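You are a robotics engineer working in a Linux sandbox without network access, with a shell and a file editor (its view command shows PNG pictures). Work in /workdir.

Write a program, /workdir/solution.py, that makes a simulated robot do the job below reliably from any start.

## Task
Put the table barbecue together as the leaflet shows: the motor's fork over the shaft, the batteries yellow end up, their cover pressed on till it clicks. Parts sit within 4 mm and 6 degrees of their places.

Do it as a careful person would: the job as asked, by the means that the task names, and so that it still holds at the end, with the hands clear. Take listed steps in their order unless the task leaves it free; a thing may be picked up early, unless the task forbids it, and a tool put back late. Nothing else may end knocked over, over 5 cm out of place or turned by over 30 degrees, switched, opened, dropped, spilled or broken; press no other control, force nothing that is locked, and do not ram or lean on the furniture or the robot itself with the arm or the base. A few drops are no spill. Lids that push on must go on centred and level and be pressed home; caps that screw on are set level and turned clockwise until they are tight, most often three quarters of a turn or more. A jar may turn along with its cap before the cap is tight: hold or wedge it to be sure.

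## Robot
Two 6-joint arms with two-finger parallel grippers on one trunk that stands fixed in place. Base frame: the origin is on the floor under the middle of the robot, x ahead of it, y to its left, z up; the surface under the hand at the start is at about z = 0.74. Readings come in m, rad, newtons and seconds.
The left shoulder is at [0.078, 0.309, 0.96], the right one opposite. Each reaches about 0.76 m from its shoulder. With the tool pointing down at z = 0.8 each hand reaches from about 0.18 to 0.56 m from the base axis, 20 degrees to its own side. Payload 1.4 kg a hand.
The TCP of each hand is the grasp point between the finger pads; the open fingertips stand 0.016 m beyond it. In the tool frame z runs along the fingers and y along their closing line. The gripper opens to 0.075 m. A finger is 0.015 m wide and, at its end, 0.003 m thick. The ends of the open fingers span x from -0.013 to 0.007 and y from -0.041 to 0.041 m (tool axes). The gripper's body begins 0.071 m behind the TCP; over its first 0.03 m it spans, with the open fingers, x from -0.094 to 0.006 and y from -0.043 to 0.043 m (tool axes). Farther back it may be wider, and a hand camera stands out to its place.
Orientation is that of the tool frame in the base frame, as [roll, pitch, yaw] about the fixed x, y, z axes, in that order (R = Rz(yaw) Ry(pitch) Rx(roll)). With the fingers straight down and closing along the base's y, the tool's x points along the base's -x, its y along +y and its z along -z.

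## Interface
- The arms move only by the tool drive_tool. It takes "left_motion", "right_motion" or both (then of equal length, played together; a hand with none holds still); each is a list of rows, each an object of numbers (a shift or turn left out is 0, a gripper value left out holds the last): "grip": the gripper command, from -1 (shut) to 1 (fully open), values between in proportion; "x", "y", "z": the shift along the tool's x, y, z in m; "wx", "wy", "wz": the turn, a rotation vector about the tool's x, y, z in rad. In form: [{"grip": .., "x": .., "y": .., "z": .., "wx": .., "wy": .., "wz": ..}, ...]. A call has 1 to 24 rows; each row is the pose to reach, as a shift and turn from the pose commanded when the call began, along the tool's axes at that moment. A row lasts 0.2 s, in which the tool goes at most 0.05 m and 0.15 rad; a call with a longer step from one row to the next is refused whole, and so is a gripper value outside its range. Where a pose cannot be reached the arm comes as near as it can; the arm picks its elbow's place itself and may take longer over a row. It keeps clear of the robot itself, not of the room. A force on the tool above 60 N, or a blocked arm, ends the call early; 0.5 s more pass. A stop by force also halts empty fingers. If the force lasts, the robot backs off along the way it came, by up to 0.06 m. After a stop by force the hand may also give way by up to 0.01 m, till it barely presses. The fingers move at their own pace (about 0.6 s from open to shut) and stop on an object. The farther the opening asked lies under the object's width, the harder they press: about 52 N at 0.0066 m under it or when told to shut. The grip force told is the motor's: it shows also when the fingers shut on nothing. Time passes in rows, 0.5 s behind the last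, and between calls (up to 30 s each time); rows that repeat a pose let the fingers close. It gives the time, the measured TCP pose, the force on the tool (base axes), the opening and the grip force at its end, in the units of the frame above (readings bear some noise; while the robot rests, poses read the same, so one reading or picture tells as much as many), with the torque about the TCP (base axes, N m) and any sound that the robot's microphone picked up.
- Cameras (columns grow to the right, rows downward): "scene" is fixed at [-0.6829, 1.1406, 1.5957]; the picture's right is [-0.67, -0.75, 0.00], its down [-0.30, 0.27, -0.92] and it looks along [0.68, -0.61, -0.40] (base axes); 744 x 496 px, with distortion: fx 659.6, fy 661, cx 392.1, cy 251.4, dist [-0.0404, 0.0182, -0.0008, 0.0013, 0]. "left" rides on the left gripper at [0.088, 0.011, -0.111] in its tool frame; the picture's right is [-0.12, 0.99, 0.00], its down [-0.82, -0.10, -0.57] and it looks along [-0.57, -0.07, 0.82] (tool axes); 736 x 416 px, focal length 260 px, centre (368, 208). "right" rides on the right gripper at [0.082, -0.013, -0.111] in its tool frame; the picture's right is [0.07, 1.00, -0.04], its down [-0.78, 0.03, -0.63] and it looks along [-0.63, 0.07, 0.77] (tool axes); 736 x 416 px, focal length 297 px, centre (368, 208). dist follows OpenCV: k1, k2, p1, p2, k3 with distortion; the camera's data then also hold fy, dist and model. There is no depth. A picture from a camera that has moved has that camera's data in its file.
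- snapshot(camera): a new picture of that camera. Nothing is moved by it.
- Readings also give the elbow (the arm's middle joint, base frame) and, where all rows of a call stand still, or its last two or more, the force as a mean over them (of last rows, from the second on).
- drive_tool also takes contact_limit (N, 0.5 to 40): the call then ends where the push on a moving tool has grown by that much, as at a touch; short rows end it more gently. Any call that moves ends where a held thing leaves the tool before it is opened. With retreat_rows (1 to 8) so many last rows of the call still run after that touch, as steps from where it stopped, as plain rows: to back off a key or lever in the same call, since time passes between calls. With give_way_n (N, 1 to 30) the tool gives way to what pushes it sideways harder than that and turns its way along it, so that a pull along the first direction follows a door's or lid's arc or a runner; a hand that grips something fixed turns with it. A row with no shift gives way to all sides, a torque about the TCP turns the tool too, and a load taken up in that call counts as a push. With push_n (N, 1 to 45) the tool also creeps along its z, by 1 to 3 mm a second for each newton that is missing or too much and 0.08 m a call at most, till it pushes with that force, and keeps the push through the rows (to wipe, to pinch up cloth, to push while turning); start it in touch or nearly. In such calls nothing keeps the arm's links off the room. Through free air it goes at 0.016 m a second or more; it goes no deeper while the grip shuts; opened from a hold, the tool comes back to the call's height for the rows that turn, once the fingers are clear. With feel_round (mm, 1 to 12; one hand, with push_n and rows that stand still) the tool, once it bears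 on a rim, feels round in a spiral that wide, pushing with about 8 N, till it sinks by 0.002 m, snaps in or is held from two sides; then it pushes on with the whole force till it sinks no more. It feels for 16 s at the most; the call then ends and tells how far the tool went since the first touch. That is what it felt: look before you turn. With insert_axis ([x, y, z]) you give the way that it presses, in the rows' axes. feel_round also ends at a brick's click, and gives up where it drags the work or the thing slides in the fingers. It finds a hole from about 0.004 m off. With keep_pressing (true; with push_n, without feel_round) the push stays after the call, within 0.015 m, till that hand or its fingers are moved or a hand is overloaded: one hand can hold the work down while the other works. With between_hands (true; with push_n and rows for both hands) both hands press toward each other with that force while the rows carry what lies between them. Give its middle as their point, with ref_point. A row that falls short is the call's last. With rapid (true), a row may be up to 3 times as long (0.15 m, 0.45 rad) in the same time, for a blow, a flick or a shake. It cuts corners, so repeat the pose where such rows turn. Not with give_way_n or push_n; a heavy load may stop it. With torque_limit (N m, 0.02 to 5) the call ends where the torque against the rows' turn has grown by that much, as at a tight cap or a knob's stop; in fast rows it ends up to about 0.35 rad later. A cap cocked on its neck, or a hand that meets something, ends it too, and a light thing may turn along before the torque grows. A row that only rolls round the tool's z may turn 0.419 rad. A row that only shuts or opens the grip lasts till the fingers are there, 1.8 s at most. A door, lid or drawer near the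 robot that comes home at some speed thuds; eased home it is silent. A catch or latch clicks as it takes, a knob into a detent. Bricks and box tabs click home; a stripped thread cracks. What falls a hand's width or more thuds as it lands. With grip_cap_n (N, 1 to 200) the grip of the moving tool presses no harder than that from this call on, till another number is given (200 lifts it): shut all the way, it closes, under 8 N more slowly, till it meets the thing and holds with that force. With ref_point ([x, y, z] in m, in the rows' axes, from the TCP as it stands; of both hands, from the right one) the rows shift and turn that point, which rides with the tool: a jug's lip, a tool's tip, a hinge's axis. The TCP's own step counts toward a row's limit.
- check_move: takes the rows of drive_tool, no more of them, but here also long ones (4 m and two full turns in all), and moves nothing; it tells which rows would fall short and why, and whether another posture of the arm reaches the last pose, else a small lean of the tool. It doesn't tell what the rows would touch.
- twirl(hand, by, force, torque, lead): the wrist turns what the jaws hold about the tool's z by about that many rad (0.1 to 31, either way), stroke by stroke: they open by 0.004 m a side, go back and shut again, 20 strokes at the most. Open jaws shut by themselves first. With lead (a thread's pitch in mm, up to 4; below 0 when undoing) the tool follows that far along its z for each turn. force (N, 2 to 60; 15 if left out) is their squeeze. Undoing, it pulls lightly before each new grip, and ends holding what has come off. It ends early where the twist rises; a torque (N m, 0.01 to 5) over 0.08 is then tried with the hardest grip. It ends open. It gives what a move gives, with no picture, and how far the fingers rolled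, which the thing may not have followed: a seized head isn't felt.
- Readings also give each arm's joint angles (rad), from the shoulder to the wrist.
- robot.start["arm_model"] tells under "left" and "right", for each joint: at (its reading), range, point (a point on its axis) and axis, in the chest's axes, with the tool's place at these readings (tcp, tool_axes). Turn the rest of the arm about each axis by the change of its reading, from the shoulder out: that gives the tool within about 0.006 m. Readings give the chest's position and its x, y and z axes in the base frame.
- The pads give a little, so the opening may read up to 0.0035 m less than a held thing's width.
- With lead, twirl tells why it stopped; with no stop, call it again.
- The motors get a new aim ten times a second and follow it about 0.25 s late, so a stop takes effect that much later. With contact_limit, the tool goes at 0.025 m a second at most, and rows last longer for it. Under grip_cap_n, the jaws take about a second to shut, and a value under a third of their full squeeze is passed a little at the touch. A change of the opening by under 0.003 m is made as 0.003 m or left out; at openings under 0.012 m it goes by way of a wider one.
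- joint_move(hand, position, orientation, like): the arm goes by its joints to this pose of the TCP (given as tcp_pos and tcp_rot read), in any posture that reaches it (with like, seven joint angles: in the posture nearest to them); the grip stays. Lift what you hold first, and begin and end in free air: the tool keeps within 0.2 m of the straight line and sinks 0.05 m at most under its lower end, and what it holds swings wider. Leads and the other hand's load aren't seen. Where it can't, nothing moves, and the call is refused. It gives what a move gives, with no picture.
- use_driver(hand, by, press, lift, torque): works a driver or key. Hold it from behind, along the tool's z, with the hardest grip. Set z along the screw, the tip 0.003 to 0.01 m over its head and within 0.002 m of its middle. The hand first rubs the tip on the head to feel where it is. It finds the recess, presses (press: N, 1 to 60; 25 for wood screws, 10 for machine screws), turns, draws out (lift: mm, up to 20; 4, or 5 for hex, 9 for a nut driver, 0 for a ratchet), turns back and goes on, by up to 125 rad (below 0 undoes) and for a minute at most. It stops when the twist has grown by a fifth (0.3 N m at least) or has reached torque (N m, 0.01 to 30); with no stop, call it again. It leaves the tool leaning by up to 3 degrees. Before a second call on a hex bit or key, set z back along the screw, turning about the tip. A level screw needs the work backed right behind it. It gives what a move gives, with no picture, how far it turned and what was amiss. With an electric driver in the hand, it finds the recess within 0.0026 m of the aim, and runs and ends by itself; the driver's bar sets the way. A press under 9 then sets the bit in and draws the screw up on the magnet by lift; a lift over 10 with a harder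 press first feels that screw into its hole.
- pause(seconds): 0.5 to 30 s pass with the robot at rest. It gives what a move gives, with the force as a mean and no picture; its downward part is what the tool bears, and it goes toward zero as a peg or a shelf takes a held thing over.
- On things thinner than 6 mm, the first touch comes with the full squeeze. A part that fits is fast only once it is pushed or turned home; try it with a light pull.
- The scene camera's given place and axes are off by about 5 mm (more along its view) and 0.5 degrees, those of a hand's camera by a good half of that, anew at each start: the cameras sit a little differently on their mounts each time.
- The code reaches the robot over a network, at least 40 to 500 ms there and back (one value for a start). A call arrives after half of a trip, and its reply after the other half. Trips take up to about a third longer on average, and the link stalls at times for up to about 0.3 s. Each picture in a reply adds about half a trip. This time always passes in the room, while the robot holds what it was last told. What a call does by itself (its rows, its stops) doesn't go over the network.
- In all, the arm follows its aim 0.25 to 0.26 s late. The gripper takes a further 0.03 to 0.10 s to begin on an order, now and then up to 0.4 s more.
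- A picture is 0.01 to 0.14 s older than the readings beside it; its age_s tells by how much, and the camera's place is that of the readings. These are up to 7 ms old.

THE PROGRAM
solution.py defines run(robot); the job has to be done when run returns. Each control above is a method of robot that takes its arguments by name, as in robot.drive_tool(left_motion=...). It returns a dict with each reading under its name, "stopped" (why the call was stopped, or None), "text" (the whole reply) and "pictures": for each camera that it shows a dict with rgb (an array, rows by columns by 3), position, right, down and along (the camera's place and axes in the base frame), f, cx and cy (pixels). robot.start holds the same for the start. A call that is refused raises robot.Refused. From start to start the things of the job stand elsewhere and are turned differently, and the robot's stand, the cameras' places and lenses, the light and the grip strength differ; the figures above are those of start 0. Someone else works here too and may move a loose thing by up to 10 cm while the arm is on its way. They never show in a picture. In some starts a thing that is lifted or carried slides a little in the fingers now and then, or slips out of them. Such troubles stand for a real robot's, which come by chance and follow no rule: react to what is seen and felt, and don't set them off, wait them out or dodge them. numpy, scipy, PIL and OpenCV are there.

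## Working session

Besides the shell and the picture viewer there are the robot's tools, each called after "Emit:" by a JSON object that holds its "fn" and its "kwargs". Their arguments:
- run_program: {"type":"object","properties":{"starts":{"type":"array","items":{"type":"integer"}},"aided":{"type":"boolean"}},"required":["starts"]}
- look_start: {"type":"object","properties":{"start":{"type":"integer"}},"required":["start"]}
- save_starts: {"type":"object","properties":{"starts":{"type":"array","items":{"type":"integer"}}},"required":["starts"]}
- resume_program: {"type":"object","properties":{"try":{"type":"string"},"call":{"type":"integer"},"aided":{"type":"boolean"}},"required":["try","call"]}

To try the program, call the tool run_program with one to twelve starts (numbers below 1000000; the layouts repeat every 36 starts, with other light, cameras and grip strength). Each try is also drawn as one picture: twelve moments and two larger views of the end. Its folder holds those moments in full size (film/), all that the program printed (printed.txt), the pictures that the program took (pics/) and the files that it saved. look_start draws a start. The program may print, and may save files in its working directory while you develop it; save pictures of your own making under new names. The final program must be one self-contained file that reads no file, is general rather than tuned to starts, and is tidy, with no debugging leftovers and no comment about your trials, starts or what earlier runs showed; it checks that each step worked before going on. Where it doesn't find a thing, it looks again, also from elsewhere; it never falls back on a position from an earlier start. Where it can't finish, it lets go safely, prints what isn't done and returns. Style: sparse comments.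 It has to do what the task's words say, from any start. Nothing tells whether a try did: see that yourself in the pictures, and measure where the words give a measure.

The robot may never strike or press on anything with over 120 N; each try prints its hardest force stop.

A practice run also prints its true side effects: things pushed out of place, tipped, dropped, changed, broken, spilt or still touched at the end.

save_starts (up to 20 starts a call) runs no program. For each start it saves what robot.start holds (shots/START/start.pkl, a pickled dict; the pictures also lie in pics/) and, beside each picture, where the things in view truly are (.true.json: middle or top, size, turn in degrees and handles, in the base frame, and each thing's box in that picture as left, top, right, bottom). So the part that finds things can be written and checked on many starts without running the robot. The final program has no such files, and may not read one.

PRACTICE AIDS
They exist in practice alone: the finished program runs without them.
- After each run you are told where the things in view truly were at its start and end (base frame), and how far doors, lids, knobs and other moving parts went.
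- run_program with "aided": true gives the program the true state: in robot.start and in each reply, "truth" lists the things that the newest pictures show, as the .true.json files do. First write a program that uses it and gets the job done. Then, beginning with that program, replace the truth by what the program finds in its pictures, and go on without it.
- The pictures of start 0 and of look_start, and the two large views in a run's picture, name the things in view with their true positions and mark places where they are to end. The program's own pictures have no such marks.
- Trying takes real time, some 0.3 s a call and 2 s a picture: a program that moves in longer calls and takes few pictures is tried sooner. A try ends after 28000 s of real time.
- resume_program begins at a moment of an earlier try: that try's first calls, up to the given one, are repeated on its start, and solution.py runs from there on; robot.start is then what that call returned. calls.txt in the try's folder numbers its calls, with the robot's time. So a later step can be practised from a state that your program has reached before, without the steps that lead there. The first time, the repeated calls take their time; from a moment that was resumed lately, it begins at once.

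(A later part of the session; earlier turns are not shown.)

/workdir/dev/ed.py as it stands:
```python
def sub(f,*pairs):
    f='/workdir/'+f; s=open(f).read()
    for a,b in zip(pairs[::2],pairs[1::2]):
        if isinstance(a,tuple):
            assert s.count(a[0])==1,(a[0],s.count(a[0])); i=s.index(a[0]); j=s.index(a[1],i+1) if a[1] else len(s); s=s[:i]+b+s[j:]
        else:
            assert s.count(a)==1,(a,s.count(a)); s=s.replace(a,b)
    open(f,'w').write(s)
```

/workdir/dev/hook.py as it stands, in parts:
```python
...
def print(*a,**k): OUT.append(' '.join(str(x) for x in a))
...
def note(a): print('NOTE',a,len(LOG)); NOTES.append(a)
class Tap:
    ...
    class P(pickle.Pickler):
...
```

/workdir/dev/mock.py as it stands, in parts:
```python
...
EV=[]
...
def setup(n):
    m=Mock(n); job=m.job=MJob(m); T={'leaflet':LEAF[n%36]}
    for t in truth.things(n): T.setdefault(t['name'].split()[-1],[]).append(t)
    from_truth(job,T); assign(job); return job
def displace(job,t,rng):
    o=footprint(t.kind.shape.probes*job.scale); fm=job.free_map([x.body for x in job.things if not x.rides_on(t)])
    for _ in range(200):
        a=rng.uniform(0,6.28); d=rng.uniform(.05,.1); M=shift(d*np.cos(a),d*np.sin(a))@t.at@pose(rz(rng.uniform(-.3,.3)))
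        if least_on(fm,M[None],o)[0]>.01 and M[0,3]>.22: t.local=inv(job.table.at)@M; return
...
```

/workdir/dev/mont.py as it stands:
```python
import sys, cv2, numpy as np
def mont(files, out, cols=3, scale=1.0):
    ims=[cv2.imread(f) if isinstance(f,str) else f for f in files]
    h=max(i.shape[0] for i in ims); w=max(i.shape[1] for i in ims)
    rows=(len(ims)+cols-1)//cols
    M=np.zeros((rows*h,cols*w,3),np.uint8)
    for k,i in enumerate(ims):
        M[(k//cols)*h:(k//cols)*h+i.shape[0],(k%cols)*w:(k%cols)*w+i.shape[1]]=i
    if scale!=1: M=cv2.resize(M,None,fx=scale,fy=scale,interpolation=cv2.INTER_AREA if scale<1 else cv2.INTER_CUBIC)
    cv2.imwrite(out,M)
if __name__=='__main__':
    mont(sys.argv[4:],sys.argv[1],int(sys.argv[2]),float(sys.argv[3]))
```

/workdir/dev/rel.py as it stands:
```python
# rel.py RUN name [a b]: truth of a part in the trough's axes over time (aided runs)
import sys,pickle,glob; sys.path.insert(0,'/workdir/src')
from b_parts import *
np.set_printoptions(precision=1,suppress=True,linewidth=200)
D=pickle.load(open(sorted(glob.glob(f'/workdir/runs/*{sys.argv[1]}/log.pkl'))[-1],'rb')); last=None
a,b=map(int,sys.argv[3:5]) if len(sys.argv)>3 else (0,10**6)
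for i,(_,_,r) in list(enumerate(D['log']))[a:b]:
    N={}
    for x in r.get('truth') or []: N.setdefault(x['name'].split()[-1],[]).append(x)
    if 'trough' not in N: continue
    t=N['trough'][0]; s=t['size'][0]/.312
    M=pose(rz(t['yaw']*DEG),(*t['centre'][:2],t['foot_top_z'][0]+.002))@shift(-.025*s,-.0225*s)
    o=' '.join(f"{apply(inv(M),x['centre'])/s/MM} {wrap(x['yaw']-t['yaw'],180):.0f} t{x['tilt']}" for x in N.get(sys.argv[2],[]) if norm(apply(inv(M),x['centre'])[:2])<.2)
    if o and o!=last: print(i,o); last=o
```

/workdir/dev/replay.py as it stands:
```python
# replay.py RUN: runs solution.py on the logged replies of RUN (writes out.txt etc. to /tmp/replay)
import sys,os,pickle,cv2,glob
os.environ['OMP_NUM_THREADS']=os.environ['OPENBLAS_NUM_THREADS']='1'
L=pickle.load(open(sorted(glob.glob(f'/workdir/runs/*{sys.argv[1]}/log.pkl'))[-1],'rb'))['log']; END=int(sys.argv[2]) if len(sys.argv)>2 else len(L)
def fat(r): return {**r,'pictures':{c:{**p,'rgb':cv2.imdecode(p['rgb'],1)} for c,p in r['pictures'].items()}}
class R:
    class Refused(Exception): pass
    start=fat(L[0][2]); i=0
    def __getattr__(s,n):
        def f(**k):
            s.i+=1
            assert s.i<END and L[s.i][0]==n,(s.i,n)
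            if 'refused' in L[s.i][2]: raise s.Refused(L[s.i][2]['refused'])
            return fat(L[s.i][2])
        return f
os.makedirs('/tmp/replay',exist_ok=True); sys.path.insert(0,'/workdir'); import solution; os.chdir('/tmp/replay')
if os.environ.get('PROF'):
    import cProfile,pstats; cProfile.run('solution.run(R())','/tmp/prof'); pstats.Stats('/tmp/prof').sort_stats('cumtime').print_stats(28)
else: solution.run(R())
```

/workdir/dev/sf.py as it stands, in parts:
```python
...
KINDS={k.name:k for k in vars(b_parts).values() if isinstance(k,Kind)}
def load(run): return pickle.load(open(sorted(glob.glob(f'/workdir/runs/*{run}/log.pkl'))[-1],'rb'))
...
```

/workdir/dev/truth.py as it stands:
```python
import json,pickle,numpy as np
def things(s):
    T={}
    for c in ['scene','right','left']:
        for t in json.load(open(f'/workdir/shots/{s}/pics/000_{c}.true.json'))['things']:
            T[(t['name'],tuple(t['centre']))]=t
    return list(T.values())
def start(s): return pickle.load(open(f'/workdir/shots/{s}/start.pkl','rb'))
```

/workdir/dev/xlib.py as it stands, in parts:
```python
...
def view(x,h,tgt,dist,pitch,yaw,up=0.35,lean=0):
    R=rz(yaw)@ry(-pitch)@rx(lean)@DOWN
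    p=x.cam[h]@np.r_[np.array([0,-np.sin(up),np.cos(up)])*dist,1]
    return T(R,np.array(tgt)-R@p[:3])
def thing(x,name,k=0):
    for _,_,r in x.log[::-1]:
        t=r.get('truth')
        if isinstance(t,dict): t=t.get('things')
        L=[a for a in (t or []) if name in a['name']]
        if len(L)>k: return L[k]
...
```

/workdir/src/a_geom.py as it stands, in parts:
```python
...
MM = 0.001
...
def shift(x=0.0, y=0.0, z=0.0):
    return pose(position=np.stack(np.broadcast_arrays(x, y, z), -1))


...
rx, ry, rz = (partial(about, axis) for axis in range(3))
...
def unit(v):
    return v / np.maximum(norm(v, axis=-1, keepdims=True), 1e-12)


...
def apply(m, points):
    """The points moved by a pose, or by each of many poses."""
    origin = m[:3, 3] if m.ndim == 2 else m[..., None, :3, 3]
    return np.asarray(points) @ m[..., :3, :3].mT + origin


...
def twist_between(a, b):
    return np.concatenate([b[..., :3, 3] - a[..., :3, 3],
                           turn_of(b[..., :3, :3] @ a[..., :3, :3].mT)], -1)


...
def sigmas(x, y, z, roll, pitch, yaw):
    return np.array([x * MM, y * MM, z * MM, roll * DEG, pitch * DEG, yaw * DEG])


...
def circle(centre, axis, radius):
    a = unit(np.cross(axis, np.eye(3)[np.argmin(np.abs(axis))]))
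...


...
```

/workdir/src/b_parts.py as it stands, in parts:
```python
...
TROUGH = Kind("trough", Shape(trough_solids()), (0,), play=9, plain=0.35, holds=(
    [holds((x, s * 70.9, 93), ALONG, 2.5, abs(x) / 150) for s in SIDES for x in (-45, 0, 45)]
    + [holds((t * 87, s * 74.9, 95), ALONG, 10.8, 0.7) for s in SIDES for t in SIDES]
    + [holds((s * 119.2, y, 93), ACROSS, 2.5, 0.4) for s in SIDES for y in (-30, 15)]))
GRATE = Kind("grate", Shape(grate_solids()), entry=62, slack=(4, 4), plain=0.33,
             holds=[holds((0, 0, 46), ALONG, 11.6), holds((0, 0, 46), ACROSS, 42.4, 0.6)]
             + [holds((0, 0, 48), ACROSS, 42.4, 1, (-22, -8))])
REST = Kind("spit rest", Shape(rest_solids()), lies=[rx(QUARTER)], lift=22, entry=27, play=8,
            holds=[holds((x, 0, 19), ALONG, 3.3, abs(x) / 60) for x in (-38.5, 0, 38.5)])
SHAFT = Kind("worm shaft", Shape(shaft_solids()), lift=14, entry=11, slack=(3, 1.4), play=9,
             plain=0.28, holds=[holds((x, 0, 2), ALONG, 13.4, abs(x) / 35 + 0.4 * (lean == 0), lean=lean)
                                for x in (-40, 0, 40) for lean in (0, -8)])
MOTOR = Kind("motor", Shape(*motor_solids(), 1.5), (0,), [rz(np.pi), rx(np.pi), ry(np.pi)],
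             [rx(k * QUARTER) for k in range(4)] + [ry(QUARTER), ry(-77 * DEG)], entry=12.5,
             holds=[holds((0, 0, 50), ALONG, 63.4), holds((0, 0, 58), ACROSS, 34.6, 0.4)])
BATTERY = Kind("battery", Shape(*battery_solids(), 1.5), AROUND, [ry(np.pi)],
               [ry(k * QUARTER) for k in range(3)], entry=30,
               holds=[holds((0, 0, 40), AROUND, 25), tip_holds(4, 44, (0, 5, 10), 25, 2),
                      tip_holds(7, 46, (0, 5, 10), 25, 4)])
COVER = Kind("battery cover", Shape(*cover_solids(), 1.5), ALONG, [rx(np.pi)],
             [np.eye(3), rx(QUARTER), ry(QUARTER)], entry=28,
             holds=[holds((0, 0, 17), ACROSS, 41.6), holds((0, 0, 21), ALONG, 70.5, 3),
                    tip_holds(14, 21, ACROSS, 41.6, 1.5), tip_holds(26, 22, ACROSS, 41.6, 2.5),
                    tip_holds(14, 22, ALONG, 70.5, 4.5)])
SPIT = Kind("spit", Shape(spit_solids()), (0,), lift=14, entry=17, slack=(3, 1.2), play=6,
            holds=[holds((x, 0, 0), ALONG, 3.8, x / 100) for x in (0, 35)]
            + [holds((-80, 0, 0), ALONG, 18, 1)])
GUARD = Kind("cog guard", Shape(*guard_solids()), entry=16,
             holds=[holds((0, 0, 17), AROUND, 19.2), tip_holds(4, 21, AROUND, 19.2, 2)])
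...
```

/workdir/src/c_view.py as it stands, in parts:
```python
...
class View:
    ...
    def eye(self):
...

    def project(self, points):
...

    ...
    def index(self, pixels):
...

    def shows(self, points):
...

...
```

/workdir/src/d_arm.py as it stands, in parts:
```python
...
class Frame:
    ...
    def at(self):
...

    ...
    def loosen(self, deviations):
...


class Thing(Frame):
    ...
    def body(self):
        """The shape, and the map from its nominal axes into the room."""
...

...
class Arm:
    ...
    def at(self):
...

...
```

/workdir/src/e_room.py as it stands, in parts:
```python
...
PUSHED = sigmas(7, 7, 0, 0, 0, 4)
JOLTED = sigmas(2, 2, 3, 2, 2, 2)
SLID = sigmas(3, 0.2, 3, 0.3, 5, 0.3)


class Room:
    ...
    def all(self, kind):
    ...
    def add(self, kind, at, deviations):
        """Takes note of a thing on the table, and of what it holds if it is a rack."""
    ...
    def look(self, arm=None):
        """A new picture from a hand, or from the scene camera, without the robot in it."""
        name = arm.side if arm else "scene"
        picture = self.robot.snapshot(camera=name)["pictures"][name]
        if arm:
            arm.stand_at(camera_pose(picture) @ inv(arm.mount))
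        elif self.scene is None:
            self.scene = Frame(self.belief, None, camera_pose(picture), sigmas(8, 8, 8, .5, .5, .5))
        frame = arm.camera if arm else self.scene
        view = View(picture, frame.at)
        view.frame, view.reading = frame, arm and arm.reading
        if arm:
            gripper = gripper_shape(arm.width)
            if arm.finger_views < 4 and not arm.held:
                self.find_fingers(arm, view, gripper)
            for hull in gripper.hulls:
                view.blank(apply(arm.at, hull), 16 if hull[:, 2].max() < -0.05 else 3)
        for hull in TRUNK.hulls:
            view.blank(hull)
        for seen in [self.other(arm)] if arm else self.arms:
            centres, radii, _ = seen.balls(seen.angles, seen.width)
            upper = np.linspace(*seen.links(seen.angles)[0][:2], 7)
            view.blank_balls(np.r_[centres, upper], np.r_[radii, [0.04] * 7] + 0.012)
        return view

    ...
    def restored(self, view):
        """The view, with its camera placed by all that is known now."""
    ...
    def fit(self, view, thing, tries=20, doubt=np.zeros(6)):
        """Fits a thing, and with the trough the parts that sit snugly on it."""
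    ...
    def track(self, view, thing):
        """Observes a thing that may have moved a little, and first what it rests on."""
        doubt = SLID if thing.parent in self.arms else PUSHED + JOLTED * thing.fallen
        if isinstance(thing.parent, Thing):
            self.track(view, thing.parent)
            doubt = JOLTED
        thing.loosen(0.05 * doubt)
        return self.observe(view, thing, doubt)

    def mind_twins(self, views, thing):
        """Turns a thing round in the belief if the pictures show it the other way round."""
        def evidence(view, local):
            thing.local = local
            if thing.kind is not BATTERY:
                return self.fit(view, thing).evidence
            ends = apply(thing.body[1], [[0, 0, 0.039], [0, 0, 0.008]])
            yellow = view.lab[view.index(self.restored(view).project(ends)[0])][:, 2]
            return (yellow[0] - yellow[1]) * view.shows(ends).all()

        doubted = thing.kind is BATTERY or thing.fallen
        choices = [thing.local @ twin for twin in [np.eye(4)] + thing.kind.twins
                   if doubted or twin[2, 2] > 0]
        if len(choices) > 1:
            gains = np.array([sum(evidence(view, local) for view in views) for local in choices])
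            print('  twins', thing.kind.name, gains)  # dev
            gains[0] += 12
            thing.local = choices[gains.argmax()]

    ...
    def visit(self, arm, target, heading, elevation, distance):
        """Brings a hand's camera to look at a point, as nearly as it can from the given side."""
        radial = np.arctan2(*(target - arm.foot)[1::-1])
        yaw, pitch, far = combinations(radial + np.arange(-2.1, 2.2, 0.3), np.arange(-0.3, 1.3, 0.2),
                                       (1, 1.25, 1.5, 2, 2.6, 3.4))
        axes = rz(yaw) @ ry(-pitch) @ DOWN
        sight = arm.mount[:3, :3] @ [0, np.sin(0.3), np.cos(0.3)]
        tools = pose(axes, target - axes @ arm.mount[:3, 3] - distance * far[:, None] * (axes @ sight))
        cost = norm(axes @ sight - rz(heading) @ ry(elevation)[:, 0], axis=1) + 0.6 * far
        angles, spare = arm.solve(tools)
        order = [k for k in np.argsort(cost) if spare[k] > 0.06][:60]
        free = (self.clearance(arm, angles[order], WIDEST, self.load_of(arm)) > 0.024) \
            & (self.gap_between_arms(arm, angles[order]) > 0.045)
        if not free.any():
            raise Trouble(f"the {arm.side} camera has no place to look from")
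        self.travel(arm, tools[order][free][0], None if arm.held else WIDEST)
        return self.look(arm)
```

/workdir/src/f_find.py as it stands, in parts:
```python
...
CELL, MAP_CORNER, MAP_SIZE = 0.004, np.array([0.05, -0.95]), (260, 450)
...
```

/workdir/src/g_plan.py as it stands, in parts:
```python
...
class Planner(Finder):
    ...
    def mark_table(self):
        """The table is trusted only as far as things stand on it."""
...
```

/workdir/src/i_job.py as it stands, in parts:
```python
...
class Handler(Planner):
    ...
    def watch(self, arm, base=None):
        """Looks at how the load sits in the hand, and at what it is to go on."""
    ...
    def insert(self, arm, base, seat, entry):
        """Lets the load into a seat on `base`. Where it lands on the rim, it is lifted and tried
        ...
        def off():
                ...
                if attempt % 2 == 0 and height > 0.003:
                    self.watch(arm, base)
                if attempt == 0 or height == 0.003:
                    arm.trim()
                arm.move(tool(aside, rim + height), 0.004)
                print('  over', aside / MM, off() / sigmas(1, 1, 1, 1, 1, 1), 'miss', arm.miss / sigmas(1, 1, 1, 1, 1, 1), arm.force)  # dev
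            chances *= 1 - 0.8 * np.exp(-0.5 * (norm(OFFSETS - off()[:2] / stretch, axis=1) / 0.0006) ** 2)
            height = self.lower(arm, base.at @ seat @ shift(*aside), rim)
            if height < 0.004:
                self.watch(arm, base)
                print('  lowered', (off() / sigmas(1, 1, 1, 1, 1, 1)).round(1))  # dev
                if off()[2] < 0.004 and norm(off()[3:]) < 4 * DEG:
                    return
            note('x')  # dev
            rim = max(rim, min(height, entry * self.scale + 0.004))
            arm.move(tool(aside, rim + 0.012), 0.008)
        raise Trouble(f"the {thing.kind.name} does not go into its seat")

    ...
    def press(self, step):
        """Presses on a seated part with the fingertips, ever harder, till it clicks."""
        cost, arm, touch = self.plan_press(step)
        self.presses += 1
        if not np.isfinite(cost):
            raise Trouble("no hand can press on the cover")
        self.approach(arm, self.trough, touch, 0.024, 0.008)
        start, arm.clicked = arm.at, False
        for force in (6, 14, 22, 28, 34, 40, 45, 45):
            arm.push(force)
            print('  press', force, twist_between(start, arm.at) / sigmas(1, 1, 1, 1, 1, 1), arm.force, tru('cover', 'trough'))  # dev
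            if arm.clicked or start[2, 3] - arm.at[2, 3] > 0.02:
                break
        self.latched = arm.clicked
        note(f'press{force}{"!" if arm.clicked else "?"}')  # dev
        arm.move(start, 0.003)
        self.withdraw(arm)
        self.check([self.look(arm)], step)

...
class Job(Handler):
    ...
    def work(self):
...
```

View /workdir/view/a.png

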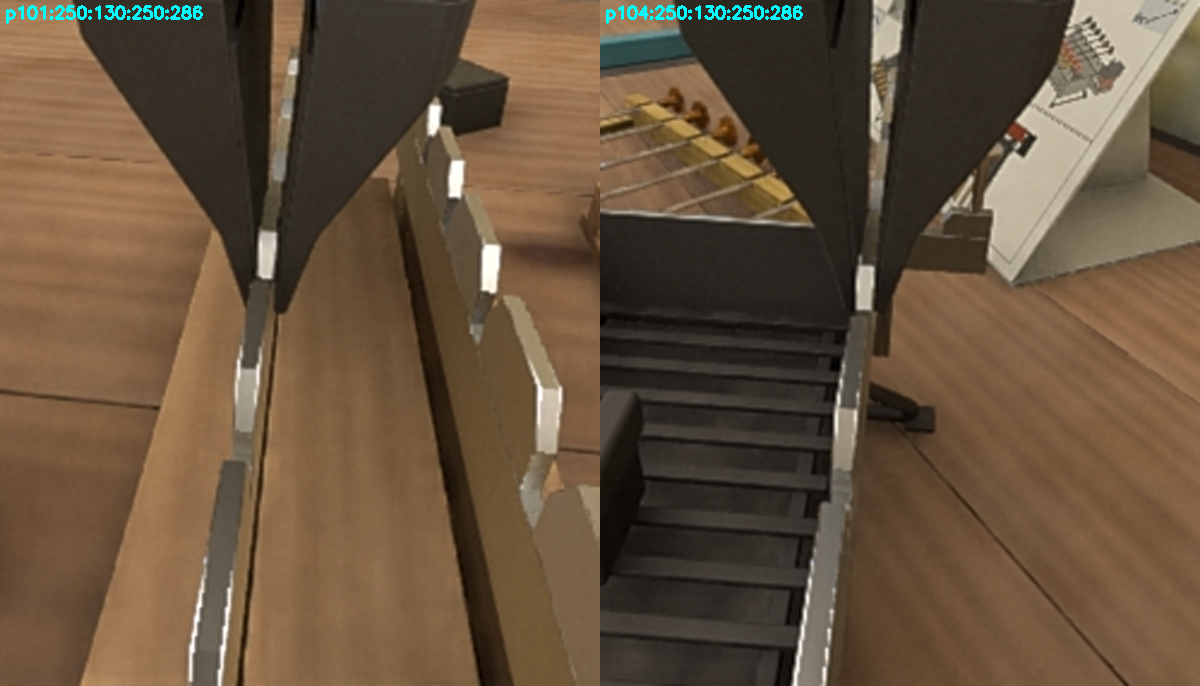

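```bash
cd /workdir && ls runs | tail -30 | tr '\n' ' '; cat > /tmp/q.py <<'E'
import sys; sys.path.insert(0,'/workdir/dev')
from sf import *
np.set_printoptions(precision=1,suppress=True,linewidth=200)
for f in sorted(glob.glob('/workdir/runs/01[2-9]*/log.pkl')):
    run=f.split('/')[-2]; D=load(run); last=None; n=0
    if not D.get('fits'): continue
    best={}
    for k,F in enumerate(D['fits']):
        if F['kind'] in('trough',) or 'of the' in F['kind'] or F['kind'] not in KINDS: continue
        key=(F['pic'],F['kind'])
        if key not in best or F['score']>best[key][1]['score']+.05: best[key]=(k,F)
    for (pic,kind),(k,F) in best.items():
        cam=D['log'][pic][1].get('camera'); 
        if cam not in('left','right'): continue
        r=[r for _,_,r in D['log'][:pic] if cam+'_grip_force' in r][-1]
        if r[cam+'_grip_force']<10: last=None; continue
        if last is None: last=(kind,inv(F['camera'])@F['at'],k); n+=1; continue
        if kind!=last[0]: continue
        old=F['camera']@last[1]; d=twist_between(np.eye(4),inv(old)@F['at'])/sigmas(1,1,1,1,1,1)
        if norm(d[:3])>2.5 or norm(d[3:])>2.5 and kind not in('battery','spit','worm shaft'): print(run,kind,last[2],k,d,round(F['score'],2))
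        last=(kind,inv(F['camera'])@F['at'],k)
    print(run,'carries',n)
E
python /tmp/q.py
```

```text
002_start1 004_start1 005_start1 006_start20 007_start20 008_start16 009_start9 011_start10 011_start22 012_start10 012_start17 013_start13 014_start11 014_start19 014_start25 014_start33 015_start1 015_start14 015_start2 015_start26 016_start2 017_start2 018_start0 018_start5 018_start7 018_start8 019_start1 019_start9 012_start10 spit rest 127 130 [-2.9 -1.3  1.1 -0.9  2.7 -0.1] 0.68
012_start10 carries 6
012_start17 spit rest 127 130 [-2.1 -0.9 -2.6 -0.2  0.8 -0.1] 0.54
012_start17 spit rest 160 165 [-2.2 -0.6 -3.5  0.5  0.3  0.1] 0.54
012_start17 worm shaft 203 207 [-0.4 -0.2 -2.8 -0.1  3.5 -0.5] 0.43
012_start17 worm shaft 211 214 [ 0.2  0.1  2.8  0.1 -4.   0.5] 0.46
012_start17 carries 5
014_start11 carries 0
014_start19 carries 4
014_start25 spit rest 162 167 [-0.1 -0.3 -3.7 -0.3  0.6 -0. ] 0.79
014_start25 motor 220 225 [-0.1  1.  -7.   1.4  0.1  0. ] 0.76
014_start25 carries 8
014_start33 carries 2
015_start1 carries 7
015_start14 carries 7
015_start2 worm shaft 192 197 [-0.1 -0.5 -4.8 -0.   1.3 -0.5] 0.41
015_start2 battery cover 320 327 [-0.   3.   0.9  7.3  0.   0. ] 0.83
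015_start2 carries 10
015_start26 carries 0
016_start2 carries 0
017_start2 carries 0
018_start0 spit 400 405 [-1.3  0.3  3.3 -0.  -1.9  0.2] 0.57
018_start0 spit 405 408 [ 0.9 -0.3 -2.5  0.   1.1 -0.1] 0.54
018_start0 carries 16
018_start5 spit 462 465 [-4.8 -0.4  1.   0.1  2.5 -0.9] 0.61
018_start5 carries 15
018_start7 worm shaft 180 185 [-0.3  0.7  3.5 -0.1 -4.1  0.7] 0.46
018_start7 worm shaft 185 189 [-0.6 -0.8 -5.9 -0.   3.5 -0.9] 0.34
018_start7 spit 426 431 [-1.9 -0.3  2.9 -0.  -1.8  0. ] 0.63
018_start7 spit 452 457 [-2.4 -0.2  2.4 -0.  -1.6  0.2] 0.67
018_start7 spit 461 464 [ 1.8 -0.1 -2.2  0.1  1.5 -0. ] 0.66
018_start7 carries 17
018_start8 carries 8
019_start1 spit rest 157 162 [ 1.6  0.6 -4.4  0.7 -0.6 -0.2] 0.71
019_start1 carries 7
019_start9 carries 5
```

```bash
cd /workdir && cat > /tmp/q.py <<'E'
import sys; sys.path.insert(0,'/workdir/dev')
from sf import *
np.set_printoptions(precision=1,suppress=True,linewidth=200)
# belief error of the held part, minus that of the trough, just after the carry
for f in sorted(glob.glob('/workdir/runs/01[2-9]*/log.pkl')):
    run=f.split('/')[-2]; D=load(run); o=[]
    def err(F):
        T=[x for x in D['log'][F['pic']][2].get('truth') or [] if x['name'].split()[-1]==F['kind'].split()[-1]]
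        if not T: return None,None
        m=KINDS[F['kind']].shape.middle*F['scale']
        if F['kind']=='trough': m=np.array([.025,.0225,.0812])*F['scale']
        g=apply(F['guess'],m); t=min(T,key=lambda c:norm(c['centre']-g)); return (g-t['centre'])/MM,t
    state=0; seen=set(); et=None
    for k,F in enumerate(D.get('fits',[])):
        if F['kind']=='trough': et=err(F)[0]; continue
        if 'of the' in F['kind'] or F['kind'] not in KINDS: continue
        pic=F['pic']; cam=D['log'][pic][1].get('camera')
        if cam not in('left','right') or (pic,F['kind']) in seen: continue
        seen.add((pic,F['kind']))
        r=[r for _,_,r in D['log'][:pic] if cam+'_grip_force' in r][-1]
        if r[cam+'_grip_force']<10: state=0; continue
        e,t=err(F)
        if state==0: kind=F['kind']; e0=e; state=1
        elif state==1 and F['kind']==kind:
            state=2
            if e is not None and e0 is not None:
                d=(e0-e)@F['guess'][:3,:3]
                o.append(f"{kind[-4:]}{d if norm(d)>3.3 else ''}{'t%d'%t['tilt'] if t.get('tilt',0)>1 else ''}")
    if o: print(run,*o)
E
python /tmp/q.py
```

```text
012_start10 ratet3 rest[-4.5  0.7  2.3]t4 rest haftt15 otor tery
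012_start17 rate rest[-4.   0.2 -5.8] rest[-2.4 -1.2 -4.6] haftt10 otor
014_start19 rate rest restt2 haftt15
014_start25 rate otor rest rest[ 1.1 -0.2 -6.1] haftt16 otor otor[ 1.3  1.2 -8.4] tery[-0.9 -6.  -2.7]
014_start33 ratet2
015_start1 rate rest rest haftt16 otor tery
015_start14 rate rest rest haftt14 otor[-2.6 -2.  -0.7] tery tery
015_start2 ratet2 rest restt2 haftt15 otor otor tery tery over spitt9
018_start0 ratet3 otor rest rest haftt10 otor tery tery over spitt10 spitt10 spit[ 0.1  3.3 -1.6]t10 spitt9 spit[-0.3  2.9 -1.5]t10 spitt9 uardt2
018_start5 rate rest restt2 haftt11 otor tery tery over spitt9 spit[ 2.9 -1.8 -0.3]t9 spitt9 spit[ 3.8 -1.8 -0.1]t9 spitt9 spitt9 uard
018_start7 rate rest rest haftt16 otor tery tery tery tery over spitt9 spitt9 spitt9 spit[-4.9  4.6 -1.1]t9 spit[-3.7  3.   0.2]t9 spit[-2.4  2.7 -0.1]t9 uardt2
018_start8 ratet2 rest rest haft[ 0.6 -2.3 -2.4]t16 otor tery tery over
019_start1 rate rest[-0.3 -2.7 -8.1] rest[ 0.6 -3.2 -1.1] rest[-0.5 -4.3 -0.3] haft[-0.6 -3.2 -1.5]t12 otor tery
019_start9 ratet2 rest rest haft[-1.1 -2.5 -2.4]t9 otor
```

```bash
cd /workdir && cat > /tmp/q.py <<'E'
import sys; sys.path.insert(0,'/workdir/dev')
from sf import *
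np.set_printoptions(precision=2,suppress=True,linewidth=200)
for run,a,b in (('014_start25',220,225),('014_start25',162,167),('012_start17',127,130),('012_start17',160,165),('015_start2',192,197),('019_start1',121,162)):
    D=load(run); A,B=D['fits'][a],D['fits'][b]; cam=D['log'][B['pic']][1]['camera']
    r=[r for _,_,r in D['log'][:B['pic']] if cam+'_grip_force' in r][-1]; R=Rotation.from_euler('xyz',r[cam+'_tcp_rot']).as_matrix()
    old=B['camera']@inv(A['camera'])@A['at']; m=KINDS[A['kind']].shape.middle
    print(run,A['kind'],'slide in tool axes',(apply(B['at'],m)-apply(old,m))@R/MM,'gravity in tool axes',-R[2],A['pic'],B['pic'])
D=load('014_start25')
for k,F in enumerate(D['fits']):
    if F['kind']=='battery' and k>230: print(k,F['pic'],(inv(F['camera'])@F['at'])[:3,3]/MM,round(F['score'],2))
E
python /tmp/q.py; grep NOTE runs/014_start25/out.txt | tr '\n' ' '
```

```text
014_start25 motor slide in tool axes [2.09 0.23 6.72] gravity in tool axes [0.31 0.03 0.95] 198 202
014_start25 spit rest slide in tool axes [1.26 0.25 3.51] gravity in tool axes [0.33 0.01 0.95] 126 129
012_start17 spit rest slide in tool axes [-1.35  1.02  2.96] gravity in tool axes [0.21 0.02 0.98] 77 80
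012_start17 spit rest slide in tool axes [-1.32  0.73  3.92] gravity in tool axes [0.21 0.02 0.98] 107 114
015_start2 worm shaft slide in tool axes [-0.26 -0.08  4.81] gravity in tool axes [-0.04 -0.12  0.99] 189 191
019_start1 spit rest slide in tool axes [ 2.18 -0.67  5.48] gravity in tool axes [0.37 0.02 0.93] 101 274
238 218 [ 13.37 -84.89 193.73] 0.69
239 218 [ 13.18 -83.78 190.97] 0.81
240 221 [ 14.78 -67.72 173.35] 0.81
241 221 [ 14.73 -67.74 173.44] 0.81
242 224 [ 13.7  -51.77 147.57] 0.87
243 224 [ 13.71 -51.73 147.9 ] 0.88
248 228 [ 13.77 -51.76 147.71] 0.69
249 228 [ 13.77 -51.71 147.91] 0.7
254 230 [ 13.89 -51.71 147.77] 0.77
255 230 [ 13.9  -51.67 147.82] 0.77
260 234 [ 13.79 -51.77 147.72] 0.78
261 234 [ 13.78 -51.79 147.66] 0.78
266 236 [ 13.9  -51.72 147.82] 0.8
267 236 [ 13.91 -51.72 147.92] 0.8
272 238 [ 13.92 -51.72 147.86] 0.78
273 238 [ 13.93 -51.71 147.91] 0.78
278 242 [ 13.81 -51.76 147.76] 0.79
279 242 [ 13.8  -51.76 147.63] 0.79
284 244 [ 13.93 -51.7  147.84] 0.78
285 244 [ 13.94 -51.71 147.92] 0.78
290 246 [ 13.93 -51.69 147.84] 0.77
291 246 [ 13.94 -51.67 147.84] 0.77
296 250 [ 13.84 -51.74 147.8 ] 0.78
297 250 [ 13.82 -51.76 147.75] 0.78
302 252 [ 13.91 -51.71 147.85] 0.79
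303 252 [ 13.92 -51.71 147.89] 0.79
308 254 [ 13.91 -51.7  147.77] 0.76
309 254 [ 13.91 -51.66 147.66] 0.77
314 258 [ 13.8  -51.78 147.7 ] 0.8
315 258 [ 13.79 -51.8  147.59] 0.8
320 260 [ 13.94 -51.72 147.81] 0.78
321 260 [ 13.95 -51.72 147.92] 0.78
326 262 [ 13.9  -51.68 147.71] 0.74
327 262 [ 13.88 -51.6  147.57] 0.75
332 266 [ 13.81 -51.76 147.67] 0.76
333 266 [ 13.8  -51.77 147.61] 0.76
338 268 [ 13.83 -51.74 147.49] 0.76
339 268 [ 13.8  -51.71 147.19] 0.77
344 270 [ 13.86 -51.71 147.69] 0.73
345 270 [ 13.91 -51.75 147.95] 0.74
350 274 [ 13.81 -51.77 147.62] 0.78
351 274 [ 13.8  -51.79 147.55] 0.78
356 276 [ 13.9  -51.72 147.77] 0.77
357 276 [ 13.93 -51.73 147.96] 0.78
362 278 [ 13.89 -51.72 147.74] 0.78
363 278 [ 13.89 -51.71 147.72] 0.78
368 282 [ 13.84 -51.74 147.8 ] 0.8
369 282 [ 13.84 -51.76 147.87] 0.8
374 284 [ 13.91 -51.75 147.81] 0.78
375 284 [ 13.92 -51.75 147.84] 0.78
380 286 [ 13.93 -51.72 147.81] 0.79
381 286 [ 13.94 -51.7  147.81] 0.79
386 290 [ 13.74 -51.78 147.7 ] 0.77
387 290 [ 13.71 -51.77 147.54] 0.77
392 292 [ 13.91 -51.71 147.75] 0.79
393 292 [ 13.92 -51.69 147.77] 0.79
398 294 [ 13.9  -51.75 147.77] 0.79
399 294 [ 13.91 -51.77 147.81] 0.79
404 298 [ 13.89 -51.78 147.73] 0.76
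405 298 [ 13.89 -51.78 147.67] 0.76
410 300 [ 13.83 -51.74 147.75] 0.79
411 300 [ 13.82 -51.74 147.76] 0.79
416 302 [ 13.84 -51.7  147.66] 0.8
417 302 [ 13.83 -51.65 147.54] 0.8
422 306 [ 13.77 -51.78 147.68] 0.79
423 306 [ 13.76 -51.81 147.7 ] 0.79
```

```bash
cd /workdir && cat > /tmp/e.py <<'E'
import sys; sys.path.insert(0,'/workdir/dev')
from ed import sub
sub('src/e_room.py',
'SLID = sigmas(3, 0.2, 3, 0.3, 5, 0.3)\n','',
'if arm.finger_views < 4 and not arm.held:','if arm.finger_views < 4 and arm.width > 0.05 and not arm.held:',
'''        doubt = SLID if thing.parent in self.arms else PUSHED + JOLTED * thing.fallen
        if isinstance(thing.parent, Thing):
''','''        doubt = PUSHED + JOLTED * thing.fallen
        if thing.parent in self.arms:
            self.mind_slide(view, thing)
            doubt = sigmas(2, 0.2, 2, 0.3, 0.16 / thing.kind.shape.extent, 0.3)
        elif isinstance(thing.parent, Thing):
''',
'''    def mind_twins(self''','''    def mind_slide(self, view, thing):
        """Notes if a load has slid down between the fingers."""
        choices = inv(thing.parent.at) @ shift(z=-np.arange(0, 0.013, 0.0015)) @ thing.at
        gains = []
        for thing.local in choices:
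            gains.append(self.fit(view, thing, 4).evidence)
        print('  slide', np.array(gains).round())  # dev
        gains[0] += 15
        thing.local = choices[np.argmax(gains)]
        if np.argmax(gains):
            note(f'slid{np.argmax(gains) * 1.5}')  # dev
            thing.loosen(sigmas(0.7, 0, 1, 0, 0.5, 0))

    def mind_twins(self''',
'''            yellow = view.lab[view.index(self.restored(view).project(ends)[0])][:, 2]
            return (yellow[0] - yellow[1]) * view.shows(ends).all()
''','''            axis, sight = thing.at[:3, 2], unit(self.restored(view).eye - ends[0])
            facing = sight - axis * (axis @ sight)
            yellow = view.lab[view.index(view.project(ends + 0.012 * unit(facing))[0])][:, 2]
            return (yellow[0] - yellow[1]) * view.shows(ends).all() * (norm(facing) > 0.4)
''')
sub('src/i_job.py',
'''            if height < 0.004:
                self.watch(arm, base)
''','''            near_enough = np.clip(entry - 0.01, 0.004, 0.004 + 0.006 * (attempt > 1))
            if height < near_enough:
                self.watch(arm, base)
''',
'if off()[2] < 0.004 and','if off()[2] < near_enough and')
E
python /tmp/e.py && python dev/build.py hook r0 && time python dev/replay.py 019_start1 108 2>&1 | tail -3; grep "slide\|slid" /tmp/replay/out.txt; tail -12 /tmp/replay/out.txt | cut -c1-150
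```

```text
2385 lines
AssertionError: (94, 'joint_move')

grate:r15@20 drag:r7/7>-129 ? 102s
  slide [1129. 1126.  702.  202.  110.  104.  111.  206.  174.]
  slide [798. 796. 516. 467. -41. -83. -43. -53. -46.]
  slide [674. 666. 663. 399. -22. -84. -83. -56. -11.]
  slide [809. 790. 543. 528. 157. 145. 158. -21. -21.]
        ^^^^^^^^^^^^^^^^^^^^^^^^^^^^^^^^^^^^^^^^^^^^^^^^^^^^^^^^^^^^^^^^^^^^^^^^^^^^^^^^
        like=self.reply[f"{self.side}_joint angles"]))
        ^^^^^^^^^^^^^^^^^^^^^^^^^^^^^^^^^^^^^^^^^^^^^
  File "/workdir/solution.py", line 2302, in f
    try: r=getattr(s.r,n)(**k)
           ~~~~~~~~~~~~~~^^^^^
  File "/workdir/dev/replay.py", line 12, in f
    assert s.i<END and L[s.i][0]==n,(s.i,n)
           ^^^^^^^^^^^^^^^^^^^^^^^^
AssertionError: (94, 'joint_move')

grate:r15@20 drag:r7/7>-129 ? 102s
real	1m42.211s
user	3m8.946s
sys	0m2.681s
```

```bash
cd /workdir && python dev/rel.py 019_start1 grate 60 435 | tr '\n' ';'; sed -n 147,160p runs/019_start1/out.txt | cut -c1-150; python dev/sf.py 019_start1 2 0 f108 f111 f106 f109
```

```text
60 [-0.2 -0.2 98.8] 0 t0;61 [-0.2 -0.2 94.6] 0 t0;62 [-0.2 -0.2 90.5] 0 t0;63 [-1.3  0.8 87.4] 0 t0;64 [-1.3  0.8 83.2] 0 t0;65 [-0.2 -0.2 77. ] 0 t0;66 [-1.3 -0.3 77. ] 0 t0;68 [-1.3 -0.3 75.9] 0 t0;80 [-3.7 -3.5 75.9] 0 t0;81 [-4.2 -4.3 75.9] 0 t0;     fit 102 pic 90 trough 0.73/1568 d [-0.1 -0.1  0.  -0.1  0.2  0.1] scale 0.9603
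     fit 103 pic 90 trough 0.73/1572 d [-0.1 -0.1 -0.  -0.1  0.2  0.1] scale 0.9603
     fit 104 pic 92 trough 0.71/833 d [-1.2  1.2 -0.2 -0.   0.2  0.1] scale 0.9600
     fit 105 pic 92 trough 0.71/835 d [-1.3  1.4  0.1 -0.   0.2  0.2] scale 0.9600
     fit 106 pic 90 trough 0.73/1572 d [ 0.2 -0.2 -0.  -0.   0.1 -0. ] scale 0.9602
     fit 107 pic 90 trough 0.73/1569 d [ 0.2 -0.2 -0.1 -0.1  0.1 -0. ] scale 0.9602
     fit 108 pic 90 grate 0.33/34 d [ 1.3 -1.  -0.1  0.   0.   0.1] scale 0.9601
     fit 109 pic 92 trough 0.71/833 d [-0.8  0.6 -0.2 -0.   0.2  0.1] scale 0.9601
     fit 110 pic 92 trough 0.71/834 d [-0.9  0.8  0.1 -0.   0.1  0.2] scale 0.9601
     fit 111 pic 92 grate 0.61/260 d [-1.1 -1.3  0.3 -0.   0.   0.1] scale 0.9602
     fit 112 pic 92 grate 0.56/217 d [-1.  -1.3  0.9  0.   0.1  0.2] scale 0.9602
  end grate [None, True] [ 1.1 -0.1  0.1 -0.  -0.   0.1]
STATE 92
 cost 0.2 0.2
```

View /workdir/view/a.png

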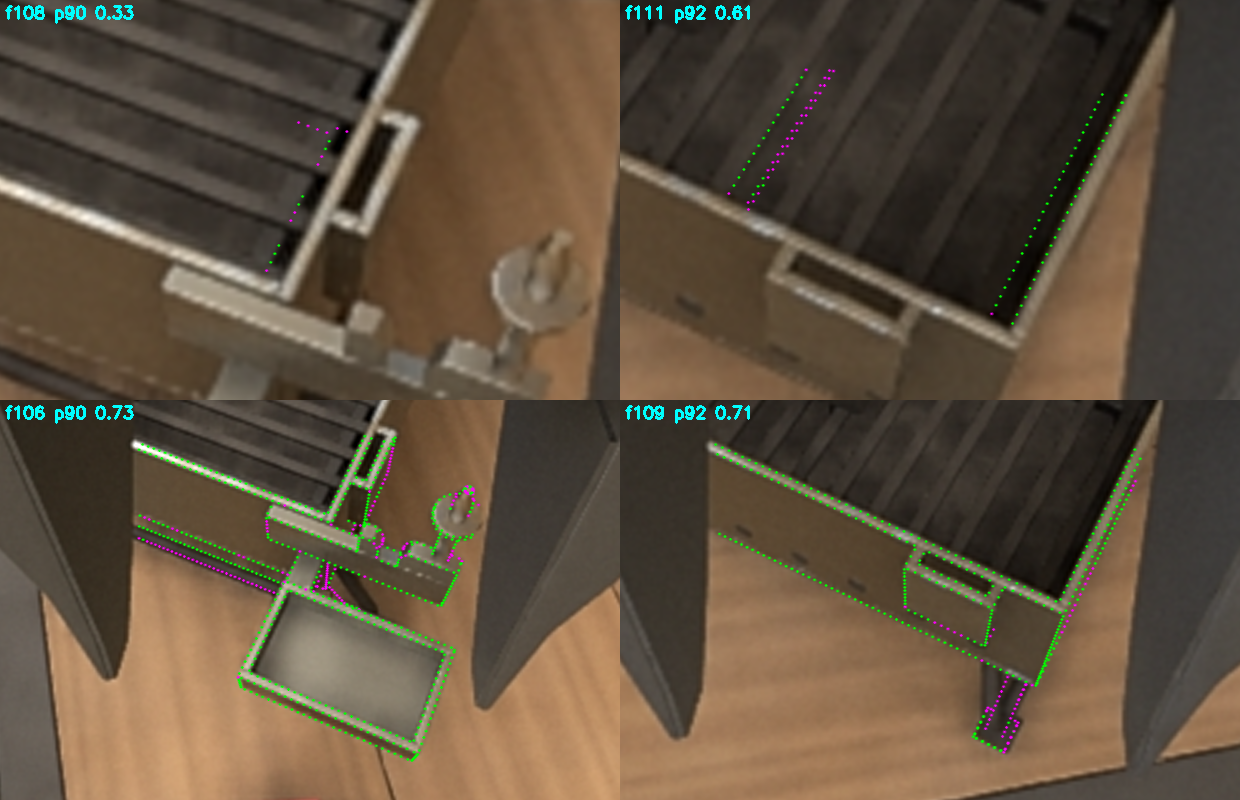

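```bash
cd /workdir && cat > /tmp/e.py <<'E'
import sys; sys.path.insert(0,'/workdir/dev')
from ed import sub
sub('src/e_room.py','[0, np.sin(0.3), np.cos(0.3)]','rx(0.25)[:, 2]')
sub('src/i_job.py','''        self.latched = arm.clicked
''','''        self.latched, self.shaken = arm.clicked, True
''')
E
python /tmp/e.py; (python dev/mock.py 15,22 > /tmp/m1 2>&1 & python dev/mock.py 25,30,12 > /tmp/m2 2>&1; wait); cat /tmp/m1 /tmp/m2; cat dev/lay.py dev/vz.py
```

```text
15 16s grR30 [trR0 0.36,-0.05,-103] grR0 reR10 reR0 shR21 moR0 baR47 baR0 (coR47*) coR10 <no hand can bring the spit to its seat> <no hand can bring the spit to its seat> <no hand can bring the spit to its seat> FAIL 
22 21s grR10 [trR0 0.33,-0.03,-174] grR0 reR0 reR10 shR8 <no hand can bring the motor to its seat> <no hand can bring the motor to its seat> <no hand can bring the motor to its seat> FAIL 
25 35s grL20 (moL0) [trR20 0.34,-0.02,-173] grL10 reR0 reR10 shR8 (moL0) moL15 (baR47) baR0 <no hand can bring the battery to its seat> <no hand can bring the battery to its seat> <no hand can bring the battery to its seat> FAIL 
30 23s grR30 (<the right arm finds no free way>) grL30 [trL10 0.34,-0.01,-99] grR0 reR10 reR0 shR21 moR0 baR0 baR0 coR52 SP guR52
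12 14s REACH-0.00 grR40 [trR30 0.41,-0.02,-170] grR10 reR10 reR20 shR8 moR0 baR0 baR30 coR0 SP guR10
import sys; sys.path.insert(0,'/workdir/dev')
from truth import *; import cv2
from mont import mont
ims=[]
K=210
for s in range(36):
    im=np.full((215,330,3),255,np.uint8)
    P=lambda p:(int((0.72-p[1])*K),int((0.98-p[0])*K))
    for y in (0.3,-0.3):
        cv2.circle(im,P((0.06,y)),3,(0,0,0),-1)
        for r in (0.48,0.69): cv2.circle(im,P((0.06,y)),int(r*K),(200,200,200),1)
    for t in things(s):
        a=np.radians(t['yaw']); R=np.array([[np.cos(a),-np.sin(a)],[np.sin(a),np.cos(a)]]); c=np.array(t['centre'][:2]); h=np.array(t['size'][:2])/2
        n=t['name']
        col={'trough':(120,120,120),'grate':(0,0,0),'rest':(200,100,200),'shaft':(0,180,200),'motor':(0,0,255),'battery':(255,0,0),'cover':(0,0,0),'guard':(0,80,255),'spit':(0,160,0)}[n.split()[-1]]
        rects=[(-h,h)]
        if 'trough' in n: o=np.array([.025,.0225]); rects=[(np.array([-.12,-.087])-o,np.array([.12,.087])-o),(np.array([.139,.061])-o,np.array([.181,.132])-o),(np.array([-.126,.09])-o,np.array([.126,.12])-o)]
        for lo,hi in rects:
            q=np.array([lo,[hi[0],lo[1]],hi,[lo[0],hi[1]]])@R.T+c
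            pts=np.array([P(p) for p in q])
            (cv2.fillPoly(im,[pts],col) if n.split()[-1] in('motor','battery','cover','guard') else cv2.polylines(im,[pts],True,col,1))
    cv2.putText(im,str(s),(3,15),0,0.5,(0,0,0),1); cv2.rectangle(im,(0,0),(329,214),(0,0,0),1)
    ims.append(im)
mont(ims,'/workdir/view/a.png',6)
import sys; sys.path.insert(0,'/workdir/src'); sys.path.insert(0,'/workdir/dev')
from c_view import *
from mont import mont
np.set_printoptions(precision=3,suppress=True,linewidth=170)
def campose(p):
    u,_,v=np.linalg.svd(np.c_[p['right'],p['down'],p['along']]); return pose(u@v,p['position'])
def tcp(r,h): return pose(Rotation.from_euler('xyz',r[h+'_tcp_rot']).as_matrix(),r[h+'_tcp_pos'])
def draw(view,items,scale,z=2,flip=True,label='',occl=True,crop=None):
    im=cv2.resize(view.rgb[...,::-1],None,fx=z,fy=z,interpolation=cv2.INTER_CUBIC)
    allp=[]
    for k,(sh,at) in enumerate(items):
        idx,pts,ln=visible_edges(view,sh,at,scale,[o for j,o in enumerate(items) if j!=k] if occl else [],3000)
        if not len(idx): continue
        _,_,w,_=match(view,at[None],pts,sh.tangent[idx],ln,0.8)
        px=view.project(apply(at,pts))[0]; allp.append(px)
        for p,ww in zip(px,w[0]):
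            cv2.circle(im,tuple((((p+0.5)*z-0.5)*16).astype(int)),14 if z>1.2 else 4,(0,255,0) if ww>0.3 else (255,0,255),-1,cv2.LINE_AA,4)
    if crop is not None and allp:
        c=(allp[0].min(0)+allp[0].max(0))/2*z; w,h=crop
        x=int(np.clip(c[0]-w/2,0,max(0,im.shape[1]-w))); y=int(np.clip(c[1]-h/2,0,max(0,im.shape[0]-h))); im=im[y:y+h,x:x+w]
    im=np.ascontiguousarray(im[::-1,::-1] if flip else im)
    cv2.putText(im,label,(5,18),0,0.55,(255,255,0),2)
    return im
```

```bash
cd /workdir && cat > dev/mv.py <<'E'
# mv.py 15,22 [seed]: mock runs, drawn from above at the start and at the end
import sys; sys.path.insert(0,'/workdir/dev')
import mock; from mock import *
from mont import mont
K=290
def top(job,label):
    im=np.full((300,420,3),255,np.uint8); P=lambda p:np.c_[(0.65-p[:,1])*K,(1.0-p[:,0])*K].astype(np.int32)
    i,j=np.nonzero(job.inland>0); q=P(np.c_[i,j]*CELL+MAP_CORNER).clip(0,[419,299]); im[q[:,1],q[:,0]]=235
    for y in (.3,-.3):
        for r in (.01,.48,.69): cv2.circle(im,tuple(P(np.array([[.06,y]]))[0]),int(r*K),(180,180,180),1)
    for t in job.things:
        col={TROUGH:(120,120,120),GRATE:(0,0,0),REST:(200,100,200),SHAFT:(0,180,200),MOTOR:(0,0,255),BATTERY:(255,0,0),COVER:(0,0,0),GUARD:(0,80,255),SPIT:(0,160,0)}.get(t.kind,(90,150,200))
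        for h in t.kind.shape.hulls: cv2.polylines(im,[cv2.convexHull(P(apply(t.body[1],h)))],True,col,1)
    cv2.putText(im,label,(3,15),0,.5,(0,0,0),1); return im
A,B=[],[]
for n in map(int,sys.argv[1].split(',')):
    job=setup(n); EV.clear()
    if len(sys.argv)>2: displace(job,job.trough,np.random.default_rng([n,int(sys.argv[2])])); job.mark_table()
    A.append(top(job,str(n)))
    try: job.work()
    except Trouble as e: pass
    B.append(top(job,str(n))); builtins.print(n,*EV)
mont(A+B,'/workdir/view/a.png',len(A))
E
python dev/mv.py 15,22,25 | cut -c1-50
```

```text
15 grR30 [trR0 0.36,-0.05,-103] grR0 reR10 reR0 sh
22 grR10 [trR0 0.33,-0.03,-174] grR0 reR0 reR10 sh
25 grL20 (moL0) [trR20 0.34,-0.02,-173] grL10 reR0
```

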